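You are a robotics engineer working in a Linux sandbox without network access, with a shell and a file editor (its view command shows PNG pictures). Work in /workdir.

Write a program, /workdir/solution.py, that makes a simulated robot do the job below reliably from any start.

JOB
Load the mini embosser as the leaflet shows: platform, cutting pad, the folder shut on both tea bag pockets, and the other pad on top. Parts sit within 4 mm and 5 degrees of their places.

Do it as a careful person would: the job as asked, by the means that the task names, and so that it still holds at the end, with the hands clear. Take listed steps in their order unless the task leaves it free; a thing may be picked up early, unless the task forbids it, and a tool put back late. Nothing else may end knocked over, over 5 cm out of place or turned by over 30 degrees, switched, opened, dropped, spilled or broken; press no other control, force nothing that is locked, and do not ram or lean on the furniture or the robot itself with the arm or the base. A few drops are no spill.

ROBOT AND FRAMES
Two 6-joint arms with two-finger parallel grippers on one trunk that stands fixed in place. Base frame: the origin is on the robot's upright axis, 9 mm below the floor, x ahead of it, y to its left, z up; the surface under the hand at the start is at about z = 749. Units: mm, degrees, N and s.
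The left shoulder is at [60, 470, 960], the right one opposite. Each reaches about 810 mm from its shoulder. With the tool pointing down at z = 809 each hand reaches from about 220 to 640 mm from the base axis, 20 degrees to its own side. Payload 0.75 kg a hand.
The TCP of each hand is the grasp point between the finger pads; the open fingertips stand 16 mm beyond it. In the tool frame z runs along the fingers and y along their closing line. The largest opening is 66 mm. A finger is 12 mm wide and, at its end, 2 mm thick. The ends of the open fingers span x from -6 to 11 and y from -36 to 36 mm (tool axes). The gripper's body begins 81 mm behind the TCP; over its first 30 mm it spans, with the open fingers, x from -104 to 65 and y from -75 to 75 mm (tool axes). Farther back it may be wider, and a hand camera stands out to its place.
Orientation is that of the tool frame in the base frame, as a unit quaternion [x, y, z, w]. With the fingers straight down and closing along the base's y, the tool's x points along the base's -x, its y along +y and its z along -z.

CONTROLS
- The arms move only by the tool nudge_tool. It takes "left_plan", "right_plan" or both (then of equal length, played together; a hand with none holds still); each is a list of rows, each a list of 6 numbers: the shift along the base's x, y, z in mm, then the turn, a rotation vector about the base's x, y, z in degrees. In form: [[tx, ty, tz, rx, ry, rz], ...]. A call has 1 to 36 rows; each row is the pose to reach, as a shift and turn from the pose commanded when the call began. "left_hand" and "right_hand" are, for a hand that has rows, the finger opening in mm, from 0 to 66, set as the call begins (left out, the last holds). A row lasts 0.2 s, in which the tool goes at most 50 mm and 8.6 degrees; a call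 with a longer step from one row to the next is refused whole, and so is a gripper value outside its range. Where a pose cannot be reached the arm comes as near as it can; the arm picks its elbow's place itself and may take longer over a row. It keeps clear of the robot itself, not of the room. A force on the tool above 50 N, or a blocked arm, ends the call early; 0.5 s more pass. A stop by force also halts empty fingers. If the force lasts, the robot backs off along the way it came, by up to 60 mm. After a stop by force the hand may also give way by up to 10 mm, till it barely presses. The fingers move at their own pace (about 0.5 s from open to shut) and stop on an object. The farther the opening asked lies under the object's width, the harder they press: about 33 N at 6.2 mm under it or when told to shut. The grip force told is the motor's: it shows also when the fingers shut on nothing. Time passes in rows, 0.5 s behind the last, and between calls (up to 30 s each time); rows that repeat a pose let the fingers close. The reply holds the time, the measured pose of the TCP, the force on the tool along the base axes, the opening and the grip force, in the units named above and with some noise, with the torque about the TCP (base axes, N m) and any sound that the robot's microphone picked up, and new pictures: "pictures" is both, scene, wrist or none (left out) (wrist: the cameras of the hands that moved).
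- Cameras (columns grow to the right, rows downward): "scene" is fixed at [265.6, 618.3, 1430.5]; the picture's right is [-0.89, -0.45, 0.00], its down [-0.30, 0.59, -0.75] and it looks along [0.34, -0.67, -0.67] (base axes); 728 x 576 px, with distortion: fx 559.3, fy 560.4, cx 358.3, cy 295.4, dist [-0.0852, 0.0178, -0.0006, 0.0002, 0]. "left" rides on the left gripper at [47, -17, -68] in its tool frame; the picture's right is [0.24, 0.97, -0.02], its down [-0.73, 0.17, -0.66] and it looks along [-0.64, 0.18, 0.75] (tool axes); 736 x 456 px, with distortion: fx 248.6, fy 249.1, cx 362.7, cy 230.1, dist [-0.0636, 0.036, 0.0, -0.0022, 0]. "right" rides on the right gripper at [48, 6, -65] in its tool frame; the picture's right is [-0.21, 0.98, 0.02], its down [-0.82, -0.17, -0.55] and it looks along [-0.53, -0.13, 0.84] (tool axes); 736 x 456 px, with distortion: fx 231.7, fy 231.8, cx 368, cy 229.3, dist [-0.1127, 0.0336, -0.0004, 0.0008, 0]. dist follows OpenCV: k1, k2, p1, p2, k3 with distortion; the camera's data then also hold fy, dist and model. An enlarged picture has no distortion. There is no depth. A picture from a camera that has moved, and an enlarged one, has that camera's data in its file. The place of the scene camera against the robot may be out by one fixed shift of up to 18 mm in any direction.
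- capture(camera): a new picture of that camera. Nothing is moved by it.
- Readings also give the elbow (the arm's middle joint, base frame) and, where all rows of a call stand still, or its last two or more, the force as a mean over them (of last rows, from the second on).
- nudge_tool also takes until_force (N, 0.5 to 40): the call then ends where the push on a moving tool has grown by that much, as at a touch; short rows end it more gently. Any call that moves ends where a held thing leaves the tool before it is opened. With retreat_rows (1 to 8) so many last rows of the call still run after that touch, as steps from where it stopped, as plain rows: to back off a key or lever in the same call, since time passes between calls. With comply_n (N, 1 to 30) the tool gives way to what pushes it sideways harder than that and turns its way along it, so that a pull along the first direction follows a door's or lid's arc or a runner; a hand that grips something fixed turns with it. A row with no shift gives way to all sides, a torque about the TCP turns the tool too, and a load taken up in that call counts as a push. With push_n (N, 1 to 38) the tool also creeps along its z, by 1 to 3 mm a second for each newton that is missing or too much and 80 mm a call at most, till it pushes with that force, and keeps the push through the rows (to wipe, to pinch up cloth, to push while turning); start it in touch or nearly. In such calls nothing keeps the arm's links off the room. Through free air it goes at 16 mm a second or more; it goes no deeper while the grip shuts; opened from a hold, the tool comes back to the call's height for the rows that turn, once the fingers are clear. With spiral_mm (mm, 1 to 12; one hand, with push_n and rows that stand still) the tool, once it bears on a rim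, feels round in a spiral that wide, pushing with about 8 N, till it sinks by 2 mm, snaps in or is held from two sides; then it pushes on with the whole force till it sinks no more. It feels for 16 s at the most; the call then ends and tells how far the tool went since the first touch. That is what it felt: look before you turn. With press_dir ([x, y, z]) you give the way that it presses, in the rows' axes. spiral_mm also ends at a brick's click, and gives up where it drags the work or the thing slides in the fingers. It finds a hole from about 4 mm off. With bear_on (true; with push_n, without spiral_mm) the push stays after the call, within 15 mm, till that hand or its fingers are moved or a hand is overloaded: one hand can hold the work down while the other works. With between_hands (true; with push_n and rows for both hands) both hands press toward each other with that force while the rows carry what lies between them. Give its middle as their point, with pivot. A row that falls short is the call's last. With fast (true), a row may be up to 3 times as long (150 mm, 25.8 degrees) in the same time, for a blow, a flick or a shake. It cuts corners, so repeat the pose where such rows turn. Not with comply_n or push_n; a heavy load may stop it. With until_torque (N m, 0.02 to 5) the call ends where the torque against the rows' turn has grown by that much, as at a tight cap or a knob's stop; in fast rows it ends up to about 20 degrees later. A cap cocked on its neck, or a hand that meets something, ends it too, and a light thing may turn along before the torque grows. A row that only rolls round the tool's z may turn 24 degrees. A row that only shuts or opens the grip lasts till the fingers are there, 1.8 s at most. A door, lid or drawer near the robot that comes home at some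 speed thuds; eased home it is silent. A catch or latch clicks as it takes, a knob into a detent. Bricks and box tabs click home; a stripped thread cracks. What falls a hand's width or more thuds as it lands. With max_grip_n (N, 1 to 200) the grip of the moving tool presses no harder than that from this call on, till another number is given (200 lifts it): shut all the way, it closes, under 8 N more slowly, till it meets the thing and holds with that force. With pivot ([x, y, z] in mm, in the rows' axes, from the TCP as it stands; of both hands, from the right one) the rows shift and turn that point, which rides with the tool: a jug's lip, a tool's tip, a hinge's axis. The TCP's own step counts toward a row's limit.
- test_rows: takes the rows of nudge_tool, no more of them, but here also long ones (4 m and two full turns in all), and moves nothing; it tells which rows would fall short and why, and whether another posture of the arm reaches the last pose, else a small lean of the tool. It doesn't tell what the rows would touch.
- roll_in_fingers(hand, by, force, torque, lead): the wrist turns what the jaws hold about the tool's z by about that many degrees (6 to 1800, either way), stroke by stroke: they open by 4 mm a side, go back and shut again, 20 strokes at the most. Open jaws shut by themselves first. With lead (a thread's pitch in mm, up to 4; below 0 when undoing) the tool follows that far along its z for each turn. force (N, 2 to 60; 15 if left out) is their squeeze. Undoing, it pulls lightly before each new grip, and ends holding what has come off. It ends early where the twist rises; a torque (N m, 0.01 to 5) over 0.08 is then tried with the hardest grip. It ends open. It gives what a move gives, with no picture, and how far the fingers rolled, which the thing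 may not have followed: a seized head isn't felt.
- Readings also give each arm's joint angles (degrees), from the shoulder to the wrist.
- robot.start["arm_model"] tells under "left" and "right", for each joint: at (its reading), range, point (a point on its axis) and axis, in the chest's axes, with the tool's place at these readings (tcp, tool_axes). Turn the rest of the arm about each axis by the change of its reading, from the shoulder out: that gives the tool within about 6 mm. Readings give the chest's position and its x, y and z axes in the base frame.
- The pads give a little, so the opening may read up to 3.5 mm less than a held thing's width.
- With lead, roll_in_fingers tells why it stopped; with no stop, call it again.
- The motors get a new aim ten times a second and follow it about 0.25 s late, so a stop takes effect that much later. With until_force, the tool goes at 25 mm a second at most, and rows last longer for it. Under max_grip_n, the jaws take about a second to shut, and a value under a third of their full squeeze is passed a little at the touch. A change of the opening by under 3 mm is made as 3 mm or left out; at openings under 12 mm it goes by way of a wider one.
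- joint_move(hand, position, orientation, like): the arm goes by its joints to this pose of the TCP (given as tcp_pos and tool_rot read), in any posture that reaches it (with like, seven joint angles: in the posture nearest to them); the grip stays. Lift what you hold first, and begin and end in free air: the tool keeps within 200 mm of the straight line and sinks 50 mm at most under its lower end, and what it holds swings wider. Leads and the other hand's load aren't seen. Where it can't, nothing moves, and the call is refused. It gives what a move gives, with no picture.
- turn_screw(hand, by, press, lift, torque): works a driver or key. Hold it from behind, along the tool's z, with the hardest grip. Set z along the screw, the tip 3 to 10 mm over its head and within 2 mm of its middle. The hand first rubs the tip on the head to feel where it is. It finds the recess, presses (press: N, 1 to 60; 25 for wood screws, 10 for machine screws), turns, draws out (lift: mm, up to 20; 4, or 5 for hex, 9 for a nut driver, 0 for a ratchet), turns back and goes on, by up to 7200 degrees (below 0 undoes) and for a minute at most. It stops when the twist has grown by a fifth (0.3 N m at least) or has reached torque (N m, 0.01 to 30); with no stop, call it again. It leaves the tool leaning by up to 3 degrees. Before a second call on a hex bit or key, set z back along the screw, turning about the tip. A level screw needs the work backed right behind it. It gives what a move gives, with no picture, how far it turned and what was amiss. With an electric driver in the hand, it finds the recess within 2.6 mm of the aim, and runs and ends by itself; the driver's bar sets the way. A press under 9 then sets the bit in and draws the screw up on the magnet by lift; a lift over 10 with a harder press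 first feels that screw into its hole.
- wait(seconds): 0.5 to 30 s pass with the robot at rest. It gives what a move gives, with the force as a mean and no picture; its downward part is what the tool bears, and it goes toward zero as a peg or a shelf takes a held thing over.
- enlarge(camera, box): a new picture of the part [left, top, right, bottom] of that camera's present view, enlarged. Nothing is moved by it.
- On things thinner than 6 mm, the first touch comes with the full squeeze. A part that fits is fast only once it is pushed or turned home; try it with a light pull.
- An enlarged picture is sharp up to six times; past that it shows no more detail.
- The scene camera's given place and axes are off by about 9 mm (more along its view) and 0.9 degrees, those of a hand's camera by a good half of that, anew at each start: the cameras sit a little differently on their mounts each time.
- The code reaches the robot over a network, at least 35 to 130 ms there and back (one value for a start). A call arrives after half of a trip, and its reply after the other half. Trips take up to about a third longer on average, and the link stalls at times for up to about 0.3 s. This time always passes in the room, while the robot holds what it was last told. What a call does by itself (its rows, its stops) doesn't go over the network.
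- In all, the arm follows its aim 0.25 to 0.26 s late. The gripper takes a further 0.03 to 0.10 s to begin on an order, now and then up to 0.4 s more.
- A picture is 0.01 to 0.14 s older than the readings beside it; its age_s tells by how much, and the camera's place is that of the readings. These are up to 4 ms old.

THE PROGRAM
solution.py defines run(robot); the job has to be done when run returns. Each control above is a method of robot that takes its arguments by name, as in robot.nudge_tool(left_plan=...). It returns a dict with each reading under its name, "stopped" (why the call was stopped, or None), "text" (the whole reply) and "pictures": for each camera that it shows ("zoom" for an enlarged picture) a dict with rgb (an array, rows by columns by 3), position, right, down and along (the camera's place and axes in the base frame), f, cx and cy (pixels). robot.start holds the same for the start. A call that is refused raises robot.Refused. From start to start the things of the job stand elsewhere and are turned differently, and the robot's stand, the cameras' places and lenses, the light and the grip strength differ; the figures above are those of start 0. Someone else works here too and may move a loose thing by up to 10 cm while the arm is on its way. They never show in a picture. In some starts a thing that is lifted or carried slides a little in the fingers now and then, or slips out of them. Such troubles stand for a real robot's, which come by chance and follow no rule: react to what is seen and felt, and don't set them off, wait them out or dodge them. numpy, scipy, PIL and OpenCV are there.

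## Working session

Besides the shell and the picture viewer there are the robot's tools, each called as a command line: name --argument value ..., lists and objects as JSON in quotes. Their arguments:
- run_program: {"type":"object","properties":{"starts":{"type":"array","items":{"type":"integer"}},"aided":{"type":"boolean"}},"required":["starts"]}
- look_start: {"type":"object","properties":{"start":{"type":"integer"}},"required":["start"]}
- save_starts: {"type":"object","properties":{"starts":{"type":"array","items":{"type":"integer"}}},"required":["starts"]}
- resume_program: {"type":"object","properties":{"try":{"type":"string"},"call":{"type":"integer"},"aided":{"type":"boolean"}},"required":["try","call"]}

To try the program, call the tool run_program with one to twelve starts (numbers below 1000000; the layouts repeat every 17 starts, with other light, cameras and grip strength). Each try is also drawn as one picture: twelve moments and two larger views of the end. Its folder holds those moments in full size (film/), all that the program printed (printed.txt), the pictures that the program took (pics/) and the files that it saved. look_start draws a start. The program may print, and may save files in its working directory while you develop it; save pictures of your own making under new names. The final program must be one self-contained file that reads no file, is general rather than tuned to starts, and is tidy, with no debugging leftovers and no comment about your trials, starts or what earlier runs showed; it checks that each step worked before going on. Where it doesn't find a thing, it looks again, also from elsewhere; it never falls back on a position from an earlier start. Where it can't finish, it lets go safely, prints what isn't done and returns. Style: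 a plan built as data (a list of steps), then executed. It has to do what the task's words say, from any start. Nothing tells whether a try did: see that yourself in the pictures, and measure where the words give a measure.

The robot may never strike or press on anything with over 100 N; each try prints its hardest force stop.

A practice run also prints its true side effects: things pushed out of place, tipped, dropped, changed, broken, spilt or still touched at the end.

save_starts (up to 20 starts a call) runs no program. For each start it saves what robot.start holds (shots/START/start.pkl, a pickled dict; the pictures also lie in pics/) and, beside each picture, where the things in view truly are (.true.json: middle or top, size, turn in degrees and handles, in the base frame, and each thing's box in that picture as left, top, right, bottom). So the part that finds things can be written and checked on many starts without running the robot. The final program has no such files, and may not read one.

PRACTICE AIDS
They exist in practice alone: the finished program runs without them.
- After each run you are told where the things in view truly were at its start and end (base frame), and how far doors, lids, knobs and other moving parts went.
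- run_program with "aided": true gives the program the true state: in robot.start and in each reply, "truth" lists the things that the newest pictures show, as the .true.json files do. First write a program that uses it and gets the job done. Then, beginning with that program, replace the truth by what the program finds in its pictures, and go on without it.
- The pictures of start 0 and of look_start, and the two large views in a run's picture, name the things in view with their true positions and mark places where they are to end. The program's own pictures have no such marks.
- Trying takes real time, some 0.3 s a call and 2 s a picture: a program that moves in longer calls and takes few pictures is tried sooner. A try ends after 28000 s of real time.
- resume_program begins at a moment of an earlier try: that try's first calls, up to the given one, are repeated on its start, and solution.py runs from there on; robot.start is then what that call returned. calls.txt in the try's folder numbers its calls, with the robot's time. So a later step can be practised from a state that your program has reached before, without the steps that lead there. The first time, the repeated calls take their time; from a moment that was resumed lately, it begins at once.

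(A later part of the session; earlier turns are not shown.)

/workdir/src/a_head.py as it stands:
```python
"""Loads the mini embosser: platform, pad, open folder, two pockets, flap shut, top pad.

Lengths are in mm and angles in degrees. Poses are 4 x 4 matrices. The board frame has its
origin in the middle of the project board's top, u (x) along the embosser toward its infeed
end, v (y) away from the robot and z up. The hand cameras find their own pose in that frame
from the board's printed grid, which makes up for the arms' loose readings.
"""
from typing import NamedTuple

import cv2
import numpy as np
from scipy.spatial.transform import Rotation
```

```bash
cd /workdir && cat src/d_grid.py src/e_kin.py src/f_calib.py
```

```text
# ---------------------------------------------------------------- the board's grid

def thin_lines(view):
    """Points on thin bright lines over a dull ground: rays, normals of their planes of sight, strength."""
    smooth = cv2.GaussianBlur(np.log(view.rgb.mean(2) + 12), (0, 0), 1.1)
    gy, gx = np.gradient(smooth)
    xx = cv2.Sobel(smooth, cv2.CV_32F, 2, 0, ksize=3, scale=.25)
    yy = cv2.Sobel(smooth, cv2.CV_32F, 0, 2, ksize=3, scale=.25)
    xy = np.gradient(gx, axis=0)
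    spread = np.hypot((xx - yy) / 2, xy)
    bend = spread - (xx + yy) / 2
    weight = np.clip(bend, 0, .05)
    a, b, total = (cv2.GaussianBlur(part * weight, (0, 0), 1.8) for part in ((yy - xx) / 2, -xy, spread))
    angle = np.arctan2(b, a) / 2
    nx, ny = np.cos(angle), np.sin(angle)
    offset = (gx * nx + gy * ny) / np.maximum(bend, 1e-6)
    colour = cv2.blur(view.log, (7, 7))
    box = np.ones((7, 7), np.uint8)
    ground = cv2.morphologyEx(smooth, cv2.MORPH_OPEN, np.ones((9, 9), np.uint8))
    even = cv2.morphologyEx(ground, cv2.MORPH_GRADIENT, box) < .25
    keep = ((np.abs(offset) < .55) & (bend > .004) & (np.hypot(a, b) > .7 * total) & even & view.clear
            & (colour.max(2) - colour.min(2) < .5))
    keep[:3] = keep[-3:] = keep[:, :3] = keep[:, -3:] = False
    _, labels, stats, _ = cv2.connectedComponentsWithStats(keep.astype(np.uint8))
    keep &= stats[labels, cv2.CC_STAT_AREA] >= 4
    row, col = np.nonzero(keep)
    stride = len(row) // 9000 + 1
    row, col = row[::stride], col[::stride]
    across = np.c_[nx[row, col], ny[row, col]]
    pixels = np.c_[col, row] + across * offset[row, col, None]
    rays = unit(view.rays(pixels))
    along = unit(unit(view.rays(pixels + across[:, ::-1] * (-1, 1))) - rays)
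    return rays, unit(np.cross(rays, along)), (smooth - ground)[row, col]


def line_skew(rays, normals):
    """For lines given in board axes: which coordinate each keeps, and its angle to that family."""
    skew = normals[:, :2] / np.sqrt(np.maximum(1 - rays[:, :2] ** 2, 1e-3))
    runs = np.abs(skew).argmin(1)
    return 1 - runs, skew[np.arange(len(runs)), runs]


def grid_rotation(rays, normals, axes, doubt):
    """Turns the camera till the lines run along the board's axes."""
    first = axes
    for width in np.radians(np.geomspace(max(2 * doubt, 4), 3, 12)):
        seen, planes = rays @ axes.T, normals @ axes.T
        keeps, skew = line_skew(seen, planes)
        runs = np.eye(3)[1 - keeps]
        slope = np.cross(planes, runs) / np.sqrt(np.maximum(1 - (seen * runs).sum(1) ** 2, 1e-3))[:, None]
        weight = np.exp(-.5 * (skew / width) ** 2) * (seen[:, 2] < -.2)
        hold = 100 / doubt ** 2
        step = np.linalg.solve(slope.T @ (slope * weight[:, None]) + hold * np.eye(3),
                               -slope.T @ (weight * np.degrees(skew)) - hold * rotvec(axes @ first.T))
        axes = rot(step) @ axes
    return axes


def grid_hits(lines, frame, focal, slack):
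    """The line points that may be the grid's: places, the coordinate each keeps, mm a pixel, strength."""
    rays, normals, strength = lines
    seen = rays @ frame[:3, :3].T
    keeps, skew = line_skew(seen, normals @ frame[:3, :3].T)
    reach = -frame[2, 3] / np.minimum(seen[:, 2], -1e-3)
    places = frame[:3, 3] + seen * reach[:, None]
    sideways = seen[np.arange(len(keeps)), keeps]
    blur = reach / focal * np.hypot(sideways, seen[:, 2]) / np.maximum(-seen[:, 2], 1e-3) * rays[:, 2]
    use = ((seen[:, 2] < -.2) & (np.abs(skew) < .17) & (blur < 2.2)
           & (np.abs(places[:, :2]) < np.array(GRID_HALF) + slack).all(1))
    return places[use], keeps[use], blur[use], strength[use]


def grid_polish(lines, frame, focal, slack, doubt, seed=None):
    """Pulls the camera onto the nearest grid lines, working outward from a seed if there is one.

    Gives its pose, the information matrix, and how many points of each family bear it out.
    """
    first, hold = frame, np.diag(1 / np.repeat(doubt, 3) ** 2)
    information, support = np.zeros((6, 6)), np.zeros(2)
    rounds = [] if seed is None else [(radius, 1.3) for radius in (35, 45, 55, 70, 85, 105, 130, 170, 220)]
    for radius, width in rounds + [(None, width) for width in (1.5, 1.0, .7, .4, .2, .2)]:
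        places, keeps, blur, _ = grid_hits(lines, frame, focal, slack)
        if len(places) < 20:
            break
        index = np.arange(len(keeps))
        miss = wrap(places[index, keeps], GRID_CELL)
        arm = places - frame[:3, 3]
        pull = np.eye(3)[keeps]
        pull[:, 2] = -arm[index, keeps] / arm[:, 2]
        slope = np.c_[pull, np.radians(np.cross(arm, pull))]
        weight = np.exp(-.5 * miss ** 2 / (width ** 2 + (.5 * blur) ** 2)) / (.1 + blur) ** 2 / 8
        if radius:
            weight *= norm(places - seed) < radius
        information = slope.T @ (slope * weight[:, None])
        frame = moved(frame, np.linalg.solve(information + hold,
                                             -slope.T @ (weight * miss) - hold @ between(first, frame)))
        band = .25 + .5 * blur
        support = np.bincount(keeps, (np.abs(miss) < band) - 2 * band / GRID_CELL, 2)
    return frame, information, support


def lock_on_grid(lines, prior, focal, doubt):
    """The camera's pose over the grid, right but for a whole number of cells."""
    slack = 2 * doubt[0] + 6 * doubt[1]
    rays = lines[0] @ prior[:3, :3].T
    places = prior[:2, 3] - rays[:, :2] * prior[2, 3] / np.minimum(rays[:, 2:], -1e-3)
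    near = (np.abs(places) < np.array(GRID_HALF) + slack).all(1)
    lines = [part[near] for part in lines]
    guesses = [prior[:3, :3]] if doubt[1] < 2 else []
    for yaw in (0, -20, 20) if doubt[1] > 5 else (0,):
        axes = grid_rotation(lines[0], lines[1], rot((0, 0, yaw)) @ prior[:3, :3], doubt[1])
        if all(norm(rotvec(axes @ other.T)) > .5 for other in guesses):
            guesses.append(axes)
    best = (None, None, np.zeros(2))
    for axes in guesses:
        places, keeps, _, _ = grid_hits(lines, pose(prior[:3, 3], axes), focal, slack)
        if len(places) < 60:
            continue
        spots = places[::len(places) // 60]
        around = np.exp(-.5 * (norm(spots[:, None] - places) / 35) ** 2)
        density = np.minimum(around @ keeps, around @ (1 - keeps))
        scales = 1 + np.linspace(-1, 1, 41) * min(3 * min(doubt[0], 14) / prior[2, 3], .25)
        for _ in range(2):
            spot = density.argmax()
            density = density * (1 - around[spot, ::len(places) // 60] ** .3)
            waves = np.array([np.exp(2j * np.pi / GRID_CELL * np.outer(scales, places[keeps == axis, axis] - prior[axis, 3]))
                              @ around[spot, keeps == axis] for axis in range(2)])
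            peak = np.abs(waves).sum(0).argmax()
            foot = prior[:2, 3] + wrap(-np.angle(waves[:, peak]) / (2 * np.pi) * GRID_CELL - prior[:2, 3], GRID_CELL)
            eye = np.r_[foot, prior[2, 3] * scales[peak]]
            found = grid_polish(lines, pose(eye, axes), focal, slack, (15, 1.5),
                                eye + (spots[spot] - prior[:3, 3]) * scales[peak])
            if found[2].sum() > best[2].sum():
                best = found
    return best[0] if best[2].min() > 60 else None


def bold_votes(lines, frame, focal):
    """For each axis, how bold the lines of each of the five phases are."""
    places, keeps, blur, strength = grid_hits(lines, frame, focal, np.inf)
    votes = np.zeros((2, 5))
    for axis in range(2):
        count = places[:, axis] / GRID_CELL
        use = (keeps == axis) & (np.abs(wrap(count, 1)) < .07)
        if use.sum() > 10:
            phase = np.round(count[use]).astype(int) % 5
            bold = strength[use] * np.maximum(blur[use], .3)
            votes[axis] = np.bincount(phase, np.sign(bold - np.median(bold)), 5) / (np.bincount(phase, minlength=5) + 30)
    return votes


def landmark_votes(view, frame, shifts):
    """For each shift of the board, how well its outline and the embosser's rails match the picture."""
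    (u, v), (first, last) = BOARD_HALF, BED_ENDS
    rim = np.vstack([stroke((-u, side * v, 0), (u, side * v, 0), (0, side, 0), 25) for side in (-1, 1)]
                    + [stroke((side * u, -v, 0), (side * u, v, 0), (side, 0, 0), 15) for side in (-1, 1)])
    rails = np.vstack([stroke((first, BED_V + side * RAIL_INNER, RAIL_TOP), (last, BED_V + side * RAIL_INNER, RAIL_TOP),
                              (0, -side, 0), 12, 4) for side in (-1, 1)]
                      + [stroke((end, BED_V + side * RAIL_INNER, RAIL_TOP), (end, BED_V + side * RAIL_OUTER, RAIL_TOP),
                                (way, 0, 0), 1.2, 3) for side in (-1, 1) for end, way in ((first, -1), (last, 1))])
    votes = 0
    for probes, bright in ((rim, False), (rails, True)):
        inner, outer = (view.pixels(probes[:, 0] + side * (probes[:, 2] - probes[:, 0]) + shifts[:, None], frame)
                        for side in (-3.5, 3.5))
        change = view.sample(view.log, inner) - view.sample(view.log, outer)
        met = change.mean(2) > .5 if bright else norm(change) > .6
        votes = votes + ((2 * met - 1) * (view.shows(inner) & view.shows(outer))).sum(1)
    return votes


def find_camera(view, prior, doubt):
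    """The camera's pose over the board, from a prior that is off by about doubt = (mm, degrees).

    Gives the pose and its information matrix, or None where the picture leaves it open.
    """
    lines, focal, frame = thin_lines(view), view.focal[0], prior
    if len(lines[0]) < 60:
        return None
    if doubt[0] + 3 * doubt[1] > 2.5:
        frame = lock_on_grid(lines, prior, focal, doubt)
        if frame is None:
            return None
        span = int(min(3 * doubt[0] / GRID_CELL + 2, 22))
        steps = np.mgrid[-span:span + 1, -span:span + 1, 0:1].reshape(3, -1).T
        bold = bold_votes(lines, frame, focal)
        off = norm(frame[:2, 3] - steps[:, :2] * GRID_CELL - prior[:2, 3]) / (doubt[0] + 1)
        score = (landmark_votes(view, frame, steps * GRID_CELL) - off ** 2
                 + 12 * (bold[0, steps[:, 0] % 5] + bold[1, steps[:, 1] % 5]))
        second, best = np.argsort(score)[-2:]
        if score[best] < max(score[second] + 6, 10):
            return None
        frame = shifted(frame, *(-steps[best] * GRID_CELL))
    frame, information, support = grid_polish(lines, frame, focal, 1, (3, 1))
    return (frame, information) if support.min() > 40 else None


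# ---------------------------------------------------------------- the arms' geometry

class Chain:
    """Kinematics of one arm's six real joints, in the base frame."""

    def __init__(self, start, side):
        model = start["arm_model"][side]
        self.real = [i for i, (low, high) in enumerate(model["range"]) if high > low]
        chest = np.array(start["chest position"], float)
        self.at = np.array(model["at"], float)[self.real]
        self.limits = np.array(model["range"], float)[self.real]
        self.points = np.array(model["point"], float)[self.real] + chest
        self.axes = unit(np.array(model["axis"], float)[self.real])
        self.tool = pose(model["tcp"] + chest, Rotation.from_matrix(np.array(model["tool_axes"]).T).as_matrix())

    def links(self, joints):
        """The tool's pose, with a point on each joint's axis and the axes."""
        frame, points, axes = np.eye(4), [], []
        for point, axis, angle in zip(self.points, self.axes, joints - self.at):
            points.append(carry(frame, point))
            axes.append(frame[:3, :3] @ axis)
            turn = rot(axis * angle)
            frame = frame @ pose(point - turn @ point, turn)
        return frame @ self.tool, np.array(points), np.array(axes)

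    def forward(self, joints):
        return self.links(joints)[0]

    def jacobian(self, joints):
        """The tool's pose, and its step for one degree of each joint."""
        tool, points, axes = self.links(joints)
        return tool, np.c_[np.radians(np.cross(axes, tool[:3, 3] - points)), axes].T

    def sag(self, joints):
        """By how much the joints' commands have to lead to bear the arm's weight."""
        tool, points, axes = self.links(joints)
        weights = np.array([points[1] + points[2], points[2] + points[4], points[4] + tool[:3, 3]]) / 2
        moment = [np.cross(weights[first:] - points[joint], (0, 0, -1)).sum(0) @ axes[joint]
                  for joint, first in ((1, 0), (2, 1))]
        return np.array([0, -.0011 * moment[0] - .55, -.0021 * moment[1] + .4, 0, .5, 0])

    def solve(self, goal, joints):
        """Joint angles for a pose, starting from the given ones, and by how much they miss it."""
        scale = np.array([1, 1, 1, 3, 3, 3.0])
        for _ in range(40):
            tool, slope = self.jacobian(joints)
            miss, slope = between(tool, goal) * scale, slope * scale[:, None]
            if norm(miss) < .01:
                break
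            step = np.linalg.solve(slope.T @ slope + .002 * np.eye(6), slope.T @ miss)
            joints = joints + step * min(1, 15 / np.abs(step).max())
        return joints, float(norm(miss))


class Calibration:
    """Learns where the fingertips truly are over the board for given joint readings.

    Its numbers: a correction of the board's pose (6), the joints' zero errors (6), a correction
    of the camera's mount (6).
    """

    SPREAD = np.array([100, 100, 15, .4, .4, 10] + [2, .5, .5, 4.5, 2, 2.5] + [5, 4, 6, .4, .4, .4], float)

    def __init__(self, chain, board, mount):
        self.chain, self.board, self.told_mount = chain, board, mount
        self.numbers = np.zeros(18)
        self.covariance = np.diag(self.SPREAD ** 2)
        self.sightings = []
        self.finger_sightings = []

    @property
    def mount(self):
        """The camera in the tip frame."""
        return moved(self.told_mount, self.numbers[12:])

    @property
    def base(self):
        """The robot's base in the board frame."""
        return inv(moved(self.board, self.numbers[:6]))

    def tip(self, joints):
        return self.base @ self.chain.forward(joints + self.numbers[6:12]) @ pose(TIP)

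    def joints_for(self, tip, near):
        zero = self.numbers[6:12]
        joints, miss = self.chain.solve(inv(self.base) @ tip @ inv(pose(TIP)), near + zero)
        return joints - zero, miss

    def camera(self, joints):
        """The camera's pose in the board frame, and its step for each of the numbers."""
        tool, points, axes = self.chain.links(joints + self.numbers[6:12])
        camera = tool @ pose(TIP) @ self.mount
        eye, turn = camera[:3, 3], self.base[:3, :3]
        slope = np.zeros((6, 18))
        slope[:3, :3] = slope[3:, 3:6] = -np.eye(3)
        slope[:3, 3:6] = -np.radians(np.cross(np.eye(3), eye - self.board[:3, 3] - self.numbers[:3])).T
        slope[:, 6:12] = np.c_[np.radians(np.cross(axes, eye - points)), axes].T
        slope[:3, 12:15] = slope[3:, 15:] = tool[:3, :3]
        return self.base @ camera, np.vstack([turn @ slope[:3], turn @ slope[3:]])

    def doubt(self, joints):
        """How far the camera's predicted pose may be off, as (mm, degrees)."""
        slope = self.camera(joints)[1]
        spread = np.sqrt(np.diag(slope @ self.covariance @ slope.T))
        return spread[:3].max() + .3, spread[3:].max() + .1

    def add(self, joints, camera, information):
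        floor = np.diag(np.repeat([.2, .07], 3) ** 2)
        weight = np.linalg.inv(np.linalg.inv(information + 1e-4 * np.eye(6)) + floor)
        self.sightings.append((joints, camera, weight))
        self.refit()

    def refit(self):
        for limit in (1e4, 300, 30, 12) if len(self.sightings) < 12 else (30, 12):
            information = np.diag(self.SPREAD ** -2)
            pull = -self.numbers / self.SPREAD ** 2
            terms = [(np.eye(18)[12:], between(self.mount, mount), weight) for mount, weight in self.finger_sightings]
            for joints, camera, weight in self.sightings:
                predicted, slope = self.camera(joints)
                terms.append((slope, between(predicted, camera), weight))
            for slope, miss, weight in terms:
                weight = weight / (1 + miss @ weight @ miss / limit)
                information += slope.T @ weight @ slope
                pull += slope.T @ weight @ miss
            self.covariance = np.linalg.inv(information)
            self.numbers = self.numbers + self.covariance @ pull

    def add_fingers(self, views):
        """Pins the camera's mount down by the fingers' outlines in these views."""
        mount = self.mount

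        def outline(step, view):
            probes = np.vstack([stroke(*edge, spacing=2.5, trim=1.5) for edge in FINGER_OUTLINE[:3]])
            probes = np.vstack([(probes + (0, view.opening / 2, 0)) * (1, side, 1) for side in (-1, 1)])
            return carry(view.frame @ inv(moved(mount, step)), probes)

        masks = [view.clear for view in views]
        for view in views:
            view.clear = np.ones_like(view.clear)
        step, _, met, seen = fit_edges(views, outline, np.zeros(6), (1.5, 1.5, 1.5, .1, .1, .3), (10, 6, 3), -1, .08)
        for view, mask in zip(views, masks):
            view.clear = mask
        if met.sum() > .35 * seen.sum():
            to_tip = np.eye(6)
            to_tip[:3, 3:] = np.radians(np.cross(np.eye(3), -mount[:3, 3])).T
            weight = to_tip.T @ np.diag(np.array([.4, .2, .5, 3, 3, .4]) ** -2.0) @ to_tip
            self.finger_sightings = [(moved(mount, step), weight)]
            self.refit()
```

```bash
cd /workdir && cat src/g_arm.py src/h_parts.py
```

```text
# ---------------------------------------------------------------- moving an arm

class Trouble(Exception):
    """A step did not go as planned."""


def tip_pose(place, yaw=0.0, lean=0.0, roll=0.0):
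    """Fingers down and closing along v, camera toward -u; lean takes the wrist toward +u, roll toward -v."""
    return pose(place, rot((0, 0, yaw)) @ rot((roll, 0, 0)) @ np.diag([-1.0, 1, -1]) @ rot((0, lean, 0)))


def line_of(start, end, step, turn):
    """Poses from one to the other, the first left out."""
    way = between(start, end)
    count = int(max(1, np.ceil(norm(way[:3]) / step), np.ceil(norm(way[3:]) / turn)))
    return [moved(start, way * (i + 1) / count) for i in range(count)]


class Arm:
    """One arm, steered by the true pose of its fingertips in the board frame."""

    def __init__(self, robot, side):
        self.robot, self.side = robot, side
        self.chain = Chain(robot.start, side)
        self.read(robot.start)
        view = View(robot.start["pictures"][side])
        self.sight = unit(view.rays(np.mgrid[:view.rows:2, :view.cols:2][::-1].reshape(2, -1).T + .5)).astype(np.float32)
        self.sight = self.sight.reshape((view.rows + 1) // 2, -1, 3)
        self.model = Calibration(self.chain, flat(*WORKSPACE, -90), inv(self.tool @ pose(TIP)) @ view.told)
        self.command = self.joints + self.chain.sag(self.joints)
        self.heading = np.zeros(6)
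        # For each joint: its steady lag, its dead band and its passing jitter, with their covariance.
        self.servo = np.c_[np.zeros(6), DEAD_BAND, np.zeros(6)]
        self.servo_doubt = np.array([np.diag([.4, .03 + .12 * band, jitter]) ** 2
                                     for band, jitter in zip(DEAD_BAND, JOINT_JITTER)])

    def read(self, reply):
        side = self.side
        self.tool = pose(reply[side + "_tcp_pos"], Rotation.from_quat(reply[side + "_tool_rot"]).as_matrix())
        self.joints = self.chain.solve(self.tool, np.array(reply[side + "_joint angles"], float)[self.chain.real])[0]
        self.opening = float(reply[side + "_opening"])
        self.squeeze = float(reply[side + "_grip_force"])

    @property
    def tip(self):
        return self.model.tip(self.joints)

    def posture(self, goal):
        """The joints for a pose, with elbow up and wrist unflipped; None if it is out of easy reach."""
        tool = inv(self.model.base) @ goal
        shoulder = self.chain.points[1]
        hand = norm(self.chain.tool[:3, 3] - self.chain.points[4]) + TIP[2]
        reach = tool[:3, 3] - tool[:3, 2] * hand - shoulder
        if norm(reach) > 602:
            return None
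        swing = np.degrees(np.arctan2(reach[1], reach[0]))
        seed = np.array([swing * self.chain.axes[0, 2], 35, 80, 0, 66, 0])
        first = self.model.tip(seed)
        first_axes = rot(np.degrees(np.cross(first[:3, 2], goal[:3, 2]))) @ first[:3, :3]
        spin = self.chain.links(seed)[2][5] @ self.chain.forward(seed)[:3, 2]
        seed[5] = spin * yaw_of(first_axes.T @ goal[:3, :3])
        joints, miss = seed, 0.0
        for via in line_of(self.model.tip(seed), goal, 100, 20):
            joints, miss = self.model.joints_for(via, joints)
        joints[5] = wrap(joints[5])
        return joints if miss < .1 and self.easy(joints, 3.5) else None

    def easy(self, joints, margin):
        limits = self.chain.limits
        return bool((joints > limits[:, 0] + margin).all() and (joints < limits[:, 1] - margin).all()
                    and joints[2] > 20 + 3 * margin)

    def move(self, *goals, step=25.0, turn=6.0, grip=None, look=False, **options):
        """Goes through the poses along straight lines; gives a picture from the end if asked to look."""
        path, joints, here = [], self.joints, self.tip
        for goal in goals:
            for via in line_of(here, goal, step, turn):
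                joints, miss = self.model.joints_for(via, joints)
                if miss > 1 or not self.easy(joints, 0):
                    raise Trouble(f"the {self.side} arm cannot reach {np.round(via[:3, 3])}")
                path.append(joints)
            here = goal
        return self.follow(path, grip, look, **options)

    def swing(self, goal, floor, look=False, grip=None):
        """Goes to a pose by the joints, so that the wrist unwinds; the tips keep above `floor` on the way."""
        end = self.posture(goal)
        if end is None:
            raise Trouble(f"the {self.side} arm cannot reach {np.round(goal[:3, 3])}")
        start, origin = self.joints, self.tip[:3, 3]
        count = int(max(2, np.abs(end - start).max() / 6, norm(goal[:3, 3] - origin) / 25)) + 1
        path = []
        for share in np.linspace(0, 1, count + 1)[1:]:
            joints = start + (end - start) * share
            via = self.model.tip(joints)
            via[:3, 3] = origin + (goal[:3, 3] - origin) * share
            via[2, 3] = max(via[2, 3], min(floor, goal[2, 3] + 25 * count * (1 - share)))
            straight, miss = self.model.joints_for(via, joints)
            path.append(straight if miss < 1 and self.easy(straight, 0) else joints)
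        return self.follow(path, grip, look)

    def follow(self, path, grip=None, look=False, **options):
        """Plays joint angles, leading each joint by its dead band."""
        if np.abs(path[-1] - ([self.joints] + path)[-2]).max() > 1:
            before = ([self.joints] + path)[-2]
            path = path[:-1] + [before + (path[-1] - before) * share for share in (.55, .85, 1)]
        commands, heading, last = [], self.heading, self.joints
        for count, joints in enumerate(path):
            turned = np.where(np.abs(joints - last) > .04, np.sign(joints - last), heading)
            lead = self.servo[:, 0] + self.servo[:, 1] * turned + self.servo[:, 2] * .75 * .9 ** count
            if np.abs(turned - heading)[1] > .5:
                commands.append(last + self.chain.sag(last) + lead - .15 * self.servo[:, 1] * turned)
            commands.append(joints + self.chain.sag(joints) + lead)
            heading, last = turned, np.where(np.abs(joints - last) > .04, joints, last)
        start = self.joints
        reply = self.send(commands, grip, look, **options)
        self.learn(heading, start, len(path))
        return self.picture(reply) if look else None

    def send(self, commands, grip, look, **options):
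        side, reply = self.side, None
        poses, here = [], self.chain.forward(self.command)
        for command in commands:
            poses += line_of(here, self.chain.forward(command), 45, 7)
            here = poses[-1]
        poses.append(here)
        if grip is not None:
            options[side + "_hand"] = float(np.clip(grip, 0, WIDE_OPEN))
        origin = self.chain.forward(self.command)
        while poses:
            rows = []
            while poses and len(rows) < 36 and (not rows or norm(np.array(rows[-1][3:])) < 100):
                here = poses.pop(0)
                rows.append(between(origin, here).tolist())
            if look and not poses:
                options["pictures"] = "wrist"
            reply = self.robot.nudge_tool(**{side + "_plan": rows}, **options)
            self.read(reply)
            origin = here
            if reply["stopped"]:
                self.command = self.joints + self.chain.sag(self.joints) + self.servo[:, 0]
                self.servo_doubt[:, 0, 0] += 1
                self.heading = np.zeros(6)
                raise Trouble(f"the {side} arm was stopped: {reply['stopped']}")
        self.command = commands[-1]
        return reply

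    def learn(self, heading, start, rows):
        """Updates each joint's lag and dead band from where it came to rest."""
        lag = self.command - self.joints - self.chain.sag(self.joints)
        travel = self.joints - start
        fade = .75 * .9 ** (rows - 1)
        for j in range(6):
            decay = np.diag([1, 1, fade])
            state = decay @ self.servo[j]
            drift = min(.03 + .012 * np.abs(travel).max(), .3)
            doubt = decay @ self.servo_doubt[j] @ decay + np.diag(
                [drift ** 2, (.25 * drift * DEAD_BAND[j]) ** 2, JOINT_JITTER[j] ** 2 * (1 - fade ** 2)])
            slack = (lag[j] - state[0] - state[2]) / state[1]
            self.heading[j] = heading[j] if abs(travel[j]) > .05 or rows > 3 else np.clip(slack, -1, 1)
            if abs(self.heading[j]) == 1:
                row = np.array([1, self.heading[j], 1])
                gain = doubt @ row / (row @ doubt @ row + .04 ** 2)
                state = state + gain * (lag[j] - row @ state)
                doubt = doubt - np.outer(gain, row @ doubt)
            state[1] = np.clip(state[1], .5 * DEAD_BAND[j], 1.6 * DEAD_BAND[j])
            self.servo[j], self.servo_doubt[j] = state, doubt

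    def settle(self, goal, within=(1.0, .6, .7), tries=7):
        """Corrects the pose till it is within these distances (along, across the jaws, up) of the goal."""
        across = unit(goal[:3, 1] * (1, 1, 0))
        axes = np.array([np.cross(across, (0, 0, 1)), across, (0, 0, 1)])
        for attempt in range(tries + 1):
            miss = between(self.tip, goal)
            off = max((np.abs(axes @ miss[:3]) / within).max(), abs(miss[5]) / within[1], norm(miss[3:]) / (2 * within[1]))
            if off < 1 + .08 * attempt or attempt == tries:
                return off
            self.move(goal, step=8)

    def jaws(self, opening, look=False, **options):
        """Sets the fingers and waits for them."""
        if look:
            options["pictures"] = "wrist"
        reply = self.robot.nudge_tool(**{self.side + "_plan": [[0.0] * 6] * 4,
                                         self.side + "_hand": float(np.clip(opening, 0, WIDE_OPEN))}, **options)
        self.read(reply)
        return self.picture(reply) if look else None

    def look(self):
        return self.picture(self.robot.capture(camera=self.side))

    def picture(self, reply):
        """The hand camera's view with its pose in the board frame; each one also betters the calibration."""
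        view = View(reply["pictures"][self.side])
        view.opening = self.opening
        view.clear = ~cv2.resize(self.finger_mask().astype(np.uint8), (view.cols, view.rows),
                                 interpolation=cv2.INTER_NEAREST).astype(bool)
        found = find_camera(view, self.model.camera(self.joints)[0], self.model.doubt(self.joints))
        if found is not None:
            self.model.add(self.joints, *found)
        view.located, view.joints = found is not None, self.joints
        view.frame, view.tip = self.model.camera(self.joints)[0], self.tip
        return view

    def finger_mask(self):
        to_camera = inv(self.model.mount)
        margin = .012 if self.model.finger_sightings else .05
        mask = np.zeros(self.sight.shape[:2], bool)
        for side in (-1, 1):
            inside = []
            for start, end, outward in FINGER_OUTLINE:
                start, end, out = carry(to_camera, (np.array([start, end, np.add(start, outward)])
                                                    + (0, self.opening / 2, 0)) * (1, side, 1))
                normal = unit(np.cross(start, end))
                inside.append(self.sight @ (normal * np.sign(normal @ out)).astype(np.float32) < margin)
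            mask |= inside[0] & inside[1] & (inside[2] | inside[3])
        return mask



# ---------------------------------------------------------------- finding the parts

class Kind(NamedTuple):
    """A flat part. Its pose is that of the middle of its top, with x along its length."""
    name: str
    length: float
    width: float
    thickness: float
    corner: float       # how much of each edge is lost to its corners
    shade: tuple        # the range of its brightness, as the log of a multiple of the board's
    green: bool = False


PLATFORM = Kind("platform", 146, 58, 13.5, 3, (.62, 3))
PAD = Kind("cutting pad", 146, 58, 3, 7, (.02, .62))
FOLDER = Kind("folder", 132, 56, 2, 2, (.4, 3))
POCKET = Kind("pocket", 58, 44, 1, 2, (0, 3), True)


def outline(kind, frame, eye, spacing=4.0):
    """Probes round a part as seen from the eye: its far, near, right and left edge."""
    eye, probes = carry(inv(frame), eye), []
    half = np.array([kind.length, kind.width, 0]) / 2
    for out in np.array([(0, 1, 0), (0, -1, 0), (1, 0, 0), (-1, 0, 0)]):
        along = np.abs(out[[1, 0, 2]]) * half
        edge = stroke(out * half - along, out * half + along, out, spacing, kind.corner)
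        if (eye - out * half) @ out > 0:
            edge[::1 if kind.thickness < 5 else 2, :, 2] -= kind.thickness
        probes.append(edge)
    return [carry(frame, edge) for edge in probes]


def fit_part(views, kind, frame, doubt, reaches=(7, 4, 3), floor=.03):
    """The part's pose fitted to its edges, its standard errors and the share of each edge that is borne out."""
    step, errors, met, seen = fit_edges(
        views, lambda step, view: np.vstack(outline(kind, moved(frame, step), view.frame[:3, 3])),
        np.zeros(6), doubt, reaches, floor=floor)
    ends = np.cumsum([len(edge) for edge in outline(kind, frame, frame[:3, 3])])[:-1]
    shares = [hits.sum() / tries.sum() if tries.sum() > 3 else np.nan
              for hits, tries in zip(np.split(met, ends), np.split(seen, ends))]
    return moved(frame, step), errors, np.array(shares)


class Chart:
    """Several views laid together on a level plane: edge directions, and colours against the board's."""

    CELL = 2.0

    def __init__(self, views, middle, half):
        self.corner = np.array([middle[0] - half[0], middle[1] - half[1], middle[2]])
        total = count = 0
        for view in views:
            fine, valid = view.from_above(pose(middle), *half, self.CELL / 2)
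            plain = cv2.morphologyEx(np.log(fine + 12), cv2.MORPH_OPEN, np.ones((4, 4), np.uint8), anchor=(1, 1))
            plain = cv2.GaussianBlur(np.roll(plain, (1, 1), (0, 1)), (0, 0), 1.3)[::2, ::2]
            valid = cv2.erode(valid.astype(np.uint8), np.ones((9, 9), np.uint8))[::2, ::2, None]
            down, right = np.gradient(plain, axis=(0, 1))
            twice = ((right + 1j * down) ** 2).mean(2)
            twice /= np.abs(twice) + .022 ** 2
            total = total + np.dstack([twice.real, twice.imag, plain - view.ground()]) * valid
            count = count + valid.astype(np.float32)
        mean = (total / np.maximum(count, 1)).astype(np.float32)
        self.edges, self.colour, self.valid = mean[..., :2], mean[..., 2:], count[..., 0] > 0

    def matches(self, kind):
        """Where the colour is the part's."""
        shade = self.colour.mean(2)
        green = self.colour[..., 1] - self.colour[..., 0] > .25
        return (shade > kind.shade[0]) & (shade < kind.shade[1]) & (green == kind.green)

    def candidates(self, kind, yaws, count):
        """The likeliest poses of a part, each with a score up to 1."""
        size = int(np.hypot(kind.length, kind.width) / 2 / self.CELL) + 2
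        grid = np.dstack(np.meshgrid(*[np.arange(-size, size + 1) * self.CELL] * 2))
        colour = np.where(self.valid, self.matches(kind), .5).astype(np.float32)
        scores = []
        for yaw in yaws:
            x, y = np.moveaxis(np.abs(grid @ rot((0, 0, yaw))[:2, :2]) - (kind.length / 2, kind.width / 2), 2, 0)
            facing = self.edges @ rot((0, 0, 2 * yaw))[:2, 0].astype(np.float32)
            terms = [(np.where(self.valid, np.maximum(sign * facing, 0) ** 2, .35).astype(np.float32),
                      np.exp(-.5 * (across / 1.3) ** 2) * (along < -kind.corner))
                     for sign, across, along in ((1, x, y), (-1, y, x))] + [(colour, (x < -2) & (y < -2))]
            scores.append(np.prod([cv2.filter2D(image, -1, (mask / mask.sum()).astype(np.float32))
                                   for image, mask in terms], 0))
        best, turn = np.max(scores, 0), np.argmax(scores, 0)
        found = []
        for _ in range(count):
            row, col = np.unravel_index(best.argmax(), best.shape)
            found.append((float(best[row, col]), flat(*(self.corner + np.array([col, row, 0]) * self.CELL), yaws[turn[row, col]])))
            cv2.circle(best, (int(col), int(row)), int(.7 * kind.width / self.CELL), 0, -1)
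        return found
```

```bash
cd /workdir && cat devlog.py expcommon.py exp6.py dev.py mont.py
```

```text
# ---- development logging (never part of the final program)
import pickle, traceback, time
np.set_printoptions(precision=2, suppress=True, linewidth=200)
DEV = {"views": [], "calls": 0, "log": open("dev.txt", "w"), "replies": []}
def say(*a):
    print(f"[{DEV['calls']}]", *a, file=DEV["log"], flush=True)
class Logged:
    def __init__(self, robot):
        self._r = robot; self.start = robot.start; self.Refused = robot.Refused
    def __getattr__(self, name):
        f = getattr(self._r, name)
        def call(**k):
            DEV["calls"] += 1
            r = f(**k)
            DEV["last"] = r
            DEV["replies"].append((DEV["calls"], name, {a: b for a, b in r.items() if a not in ("pictures",)}))
            t = r.get("text", "")
            if r.get("stopped") or "sound" in t or "hear" in t: say("!!", r.get("stopped"), [l for l in t.splitlines() if "sound" in l or "hear" in l])
            return r
        return call
_picture = Arm.picture
def _logged_picture(self, reply):
    v = _picture(self, reply)
    p = reply["pictures"][self.side]
    v.call = DEV["calls"]
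    DEV["views"].append(dict(call=DEV["calls"], side=self.side, pic={a: b for a, b in p.items() if a != "rgb"}, frame=v.frame, tip=v.tip,
        joints=v.joints, opening=v.opening, located=v.located, clear=np.packbits(v.clear), truth=reply.get("truth"),
        jpg=cv2.imencode(".png", np.asarray(p["rgb"])[..., :3])[1]))
    return v
Arm.picture = _logged_picture
def dev_run(body, robot):
    t = time.process_time()
    try: body(Logged(robot))
    except Exception:
        say(traceback.format_exc()); print(traceback.format_exc()[-400:])
    finally:
        say("cpu", time.process_time() - t)
        pickle.dump(dict(views=DEV["views"], replies=DEV["replies"], start={a: b for a, b in robot.start.items() if a != "pictures"}), open("views.pkl", "wb"))

def checkpoint(name, *arms):
    out = []
    for a in arms:
        d = {k: v for k, v in vars(a).items() if k not in ("robot", "chain", "model")}
        out.append((d, vars(a.chain), {k: v for k, v in vars(a.model).items() if k != "chain"}))
    pickle.dump(out, open(name + ".ckpt", "wb")); say("checkpoint", name)
def restore(robot, path):
    arms = []
    for d, c, m in pickle.load(open(path, "rb")):
        a = Arm.__new__(Arm); vars(a).update(d); a.robot = robot
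        a.chain = Chain.__new__(Chain); vars(a.chain).update(c)
        a.model = Calibration.__new__(Calibration); vars(a.model).update(m); a.model.chain = a.chain
        arms.append(a)
    return arms

def survey(arm, first, rest):
    for g in first:
        v = arm.swing(g, 140, look=True)
        say(arm.side, 'first', v.located, between(arm.tip, g))
        if v.located: break
    views = []
    for g in rest:
        if arm.posture(g) is None: say('skip', g[:3, 3]); continue
        v = arm.swing(g, 120, look=True); views.append(v)
        say(arm.side, v.located, between(arm.tip, g), arm.model.doubt(arm.joints), arm.joints)
    arm.model.add_fingers(views)
    say(arm.model.numbers, len(arm.model.finger_sightings))
    return views

def truth_say(robot, *names):
    r = robot.capture(camera='scene'); T = r['truth']
    for side in ('left', 'right'):
        if not all(any(n in t['name'] for t in T) for n in names): T = T + robot.capture(camera=side)['truth']
    b = [t for t in robot.start['truth'] if 'board' in t['name']][0]; B = inv(flat(*b['centre'], b['yaw']))
    done = set()
    for t in T:
        key = (t['name'], tuple(t['centre']))
        if any(n in t['name'] for n in names) and key not in done:
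            done.add(key)
            say('   T', t['name'], carry(B, t['centre']).round(), wrap(t['yaw'] - b['yaw']) if 'yaw' in t else '', t.get('tilt', ''), t.get('now', ''))
def left_survey(L):
    return survey(L, [tip_pose((u, v, 150), 180, 30) for u, v in ((-200, -30), (-150, -60), (-250, 0), (-180, 20))],
           [tip_pose((-235, -100, 130), 180, 30), tip_pose((-260, -60, 100), 140, 15), tip_pose((-235, -100, 110), 90, 10),
            tip_pose((-235, -110, 100), 10, 0), tip_pose((-235, -100, 90), 190, 30, 15), tip_pose((-235, -115, 70), 180, 35)])
def right_survey(R):
    return survey(R, [tip_pose((u, v, 150), 0, 30) for u, v in ((130, -20), (60, -40), (130, -80), (200, 0))],
           [tip_pose((220, -50, 130), 0, 30), tip_pose((240, 100, 120), 0, 30), tip_pose((180, 40, 110), 90, 10),
            tip_pose((50, 60, 130), -10, 45), tip_pose((-60, -100, 100), 0, 40, 10), tip_pose((40, -100, 80), 0, 35)])
def find(views, kind, mid, half=(100, 100)):
    s, p = Chart(views, mid, half).candidates(kind, np.arange(-90, 90, 4), 1)[0]
    return fit_part(views, kind, p, (3, 3, 2, .1, .1, 3))[0]
def run(robot): dev_run(body, robot)
def level(P, z, period=180): return flat(P[0, 3], P[1, 3], z, wrap(yaw_of(P), period))
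def body(robot):
    L, R = Arm(robot, 'left'), Arm(robot, 'right')
    lv = left_survey(L)
    L.swing(tip_pose((-350, -60, 200), 150, 10), 150)
    vs = right_survey(R)
    def take(kind, P, du, depth, lean, to, op=66):
        g = P @ tip_pose((du, 0, -depth), 0, lean)
        R.move(shifted(R.tip, z=max(0, 80 - R.tip[2, 3])), shifted(g, z=70), grip=op)
        v = R.move(shifted(g, z=depth + 35), look=True)
        P = level(find([v], kind, P[:3, 3]), P[2, 3]); g = P @ tip_pose((du, 0, -depth), 0, lean)
        R.move(shifted(g, z=depth + 9), step=8); R.settle(shifted(g, z=depth + 9), (2, 1, 2))
        R.move(g, step=5); R.settle(g, (2, 1, .7), tries=5); a = R.tip
        r = robot.nudge_tool(right_plan=[[0] * 6], right_hand=to); R.read(r)
        say(kind.name, P[:3, 3], 'open', R.opening, R.squeeze, 'tip', between(g, R.tip), 'jump', between(a, R.tip))
        R.move(shifted(g, z=60), look=True)
        return tip_pose((du, 0, -depth), 0, lean)
    def put(kind, T, G, drop, op=66):
        g = T @ G
        R.move(shifted(g, 10, 0, 26), look=True)
        R.move(shifted(g, z=drop + 8), step=8); R.settle(shifted(g, z=drop + 8), (2, .7, 2)); R.look()
        R.move(shifted(g, z=drop), step=5); R.settle(shifted(g, z=drop), tries=4); R.look(); a = R.tip
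        truth_say(robot, kind.name)
        r = robot.nudge_tool(right_plan=[[0] * 6], right_hand=op); R.read(r)
        say('put', between(g, a), 'jump', between(a, R.tip), R.opening)
        R.move(shifted(g, z=35), step=10, look=True)
        truth_say(robot, kind.name)
    P = level(find(vs, PLATFORM, (230, 100, 13.5), (150, 60)), 13.5)
    put(PLATFORM, flat(15, 75, 43.7), take(PLATFORM, P, 15, 4, 42, 50), 1)
    P = level(find(vs, PAD, (220, 3, 13), (100, 50)), 13)
    put(PAD, flat(15, 75, 46.7), take(PAD, P, 0, 3.5, 42, 57.3), 3)
    # folder
    F = level(find(lv, FOLDER, (-235, -115, 14)), 14)
    T = {t['name']: t for t in robot.start['truth']}
    if abs(wrap(T['mini embossing folder']['yaw'] - T['grey project board']['yaw'])) > 90: F = F @ flat(0, 0, 0, 180)
    du = -10
    need = 292 - carry(inv(L.model.base) @ F, (du, 85, 0))[0]
    if need > 0:
        g = F @ tip_pose((0, 0, -6), 180, 0)
        L.swing(shifted(g, z=60), 120, look=True, grip=30)
        L.move(shifted(g, z=14)); L.move(g, step=4); say('press', between(g, L.tip))
        L.move(shifted(g, v=need), step=5); say('dragged', need, between(g, L.tip))
        v = L.move(shifted(g, v=need, z=20), shifted(F @ tip_pose((0, 20, 60), 180, 20), v=need), grip=66, look=True)
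        F = fit_part([v], FOLDER, shifted(F, v=need), (5, 5, .1, .1, .1, 4), (15, 7, 3))[0]; say(F[:3, 3], yaw_of(F))
        truth_say(robot, 'folder')
    def finger(y, z, roll, lean=20):
        Rr = rot((-roll, 0, 0))
        return F @ pose(np.array([du, y, z]) - Rr @ (0, 33, 0), Rr @ tip_pose((0, 0, 0), 180, lean)[:3, :3])
    L.swing(finger(92, 60, 20), 70 if need > 0 else 120, look=True)
    L.move(finger(92, 12, 20)); L.settle(finger(92, 12, 20), (3, 2, 2)); L.look()
    L.move(finger(92, -9, 20), step=8); L.settle(finger(92, -9, 20), (3, 2, 1))
    L.move(finger(82, -9, 20), step=4)
    pinch = F @ tip_pose((du, 30.5, 38), 180, 20)
    L.move(finger(82, 0, 20), finger(80.5, 12, 18), finger(75, 25, 10), pinch, step=6, look=True); L.settle(pinch, (2, 2, 2))
    truth_say(robot, 'folder')
    L.jaws(30); L.jaws(0, True); say(L.opening, L.squeeze)
    truth_say(robot, 'folder')
    L.move(F @ tip_pose((du, 20, 70), 180, 20), F @ tip_pose((du, 0, 115), 180, 20), step=10, look=True)
    truth_say(robot, 'folder')
    H = flat(-110, -100, 130)
    L.swing(tip_pose((-235, -110, 130), 180, 20), 130)
    L.move(H @ tip_pose((du, 0, 0), 180, 20), look=True); L.settle(H @ tip_pose((du, 0, 0), 180, 20), (2, 2, 2))
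    truth_say(robot, 'folder')
    H = L.tip @ inv(tip_pose((du, 0, 0), 180, 20))
    g = H @ tip_pose((28, 0, 0), 0, 50)
    R.move(shifted(R.tip, 20, 0, 70), shifted(g, 70, 0, 30), grip=40, look=True)
    R.move(g, step=15); R.settle(g, (1.5, 1, 1.5)); R.look(); say('handover', between(g, R.tip))
    R.jaws(0); L.jaws(40); say(R.opening, R.squeeze, between(g, R.tip))
    L.move(shifted(L.tip, -25, 0, 45), shifted(L.tip, -150, 0, 60), look=True); R.look()
    truth_say(robot, 'folder')
    S = flat(15, 75, 48.7)
    def hinge(y, z, x=0): return S @ tip_pose((28 + x, y + 2, z + 37), 0, 50)
    R.move(hinge(-170, 45, 15), hinge(-60, 42, 8), look=True)
    truth_say(robot, 'folder', 'pad')
    R.move(hinge(5, 41, 4), hinge(20, 30, 3), hinge(27, 9, 2), step=8, look=True)
    truth_say(robot, 'folder', 'pad')
    R.move(hinge(27.5, 2.5), step=4); R.settle(hinge(27.5, 2.5), tries=4); R.look()
    truth_say(robot, 'folder', 'pad')
    checkpoint('laid', L, R)
    R.jaws(16, True)
    truth_say(robot, 'folder')
    def arc(phi, r): return S @ tip_pose(np.array([28, 27.5 - 8, 1]) + rot((phi, 0, 0)) @ (0, r, -3), (phi - 80) / 4, 50)
    R.move(arc(80, 44), arc(65, 46), arc(50, 46), step=5, look=True)
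    truth_say(robot, 'folder')
    R.move(arc(35, 46), arc(20, 48), step=5, look=True)
    truth_say(robot, 'folder')
    R.move(arc(14, 56), arc(12, 64), step=5, look=True)
    truth_say(robot, 'folder', 'pad')
    R.move(shifted(R.tip, 0, 0, 30), S @ tip_pose((10, 10, 45), 0, 45), grip=66, look=True)
    for start, rows in ((52, 1), (52, 3), (48, 1), (66, 1)):
        o = []; j = []
        for i in range(14):
            R.read(robot.nudge_tool(right_plan=[[0] * 6] * 2, right_hand=start)); a = R.tip
            R.read(robot.nudge_tool(right_plan=[[0] * 6] * rows, right_hand=43.2)); b = R.opening; j.append(between(a, R.tip)[:3])
            R.read(robot.wait(seconds=1)); o.append((b, R.opening) if b != R.opening else b)
        say(start, rows, o, np.std(j, 0))
import glob,pickle,json,time,sys
from mont import mont
for _f in ['src/a_head.py']+[f for f in sorted(glob.glob('src/*.py')) if f!='src/a_head.py']:
    exec(compile(open(_f).read(),_f,'exec'))
np.set_printoptions(precision=2,suppress=True,linewidth=200)
def board_of(truth):
    b=[t for t in truth if 'board' in t['name']][0]
    return flat(*b['centre'],b['yaw'])
def u8(a,g=1): return np.clip(a*g,0,255).astype(np.uint8)
def reading(r,h): return pose(r[h+'_tcp_pos'],Rotation.from_quat(r[h+'_tool_rot']).as_matrix())
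def draw(v,probes,im=None,col=(255,0,0),r=8):
    if im is None: im=u8(255*(v.rgb/255)**.7)
    pts=probes[:,0] if np.ndim(probes)==3 else probes
    for p in v.pixels(pts):
        if p[0]>-100: cv2.circle(im,tuple(np.round(p*8).astype(int).tolist()),r,col,-1,cv2.LINE_AA,3)
    return im
def load_views(run):
    d=pickle.load(open(glob.glob(f'runs/{run}*/views.pkl')[0] if '/' not in run else run,'rb'));out=[]
    for m in d['views']:
        out.append(Lazy(m))
    return out,d
class Lazy:
    def __init__(s,m): s.m=m; s.call=m['call']; s.side=m['side']
    def __call__(s):
        m=s.m;v=View(dict(m['pic'],rgb=cv2.imdecode(m['jpg'],1)))
        for k in('call','side','frame','tip','joints','opening','located','truth'): setattr(v,k,m[k])
        v.clear=np.unpackbits(m['clear'])[:v.rows*v.cols].reshape(v.rows,v.cols).astype(bool)
        return v
def fake_arm(s,side):
    class Rb: pass
    rb=Rb();rb.start=pickle.load(open(f'shots/{s}/start.pkl','rb'));T={}
    for c in('scene','left','right'):
        for t in json.load(open(f'shots/{s}/pics/000_{c}.true.json'))['things']: T[t['name']]=t
    b=T['grey project board'];R=Arm(rb,side);R.model.board=flat(*b['centre'],b['yaw']);R.T=T
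    return R
import sys
from PIL import Image
def mont(files,out,cols=2,scale=1):
    ims=[Image.open(f).convert('RGB') if isinstance(f,str) else Image.fromarray(f) for f in files]
    ims=[i.resize((int(i.width*scale),int(i.height*scale)),Image.LANCZOS) for i in ims]
    w=max(i.width for i in ims);h=max(i.height for i in ims)
    rows=(len(ims)+cols-1)//cols
    M=Image.new('RGB',(w*cols,h*rows))
    for k,i in enumerate(ims): M.paste(i,((k%cols)*w,(k//cols)*h))
    M.save(out)
if __name__=='__main__':
    mont(sys.argv[4:],sys.argv[1],int(sys.argv[2]),float(sys.argv[3]))
```

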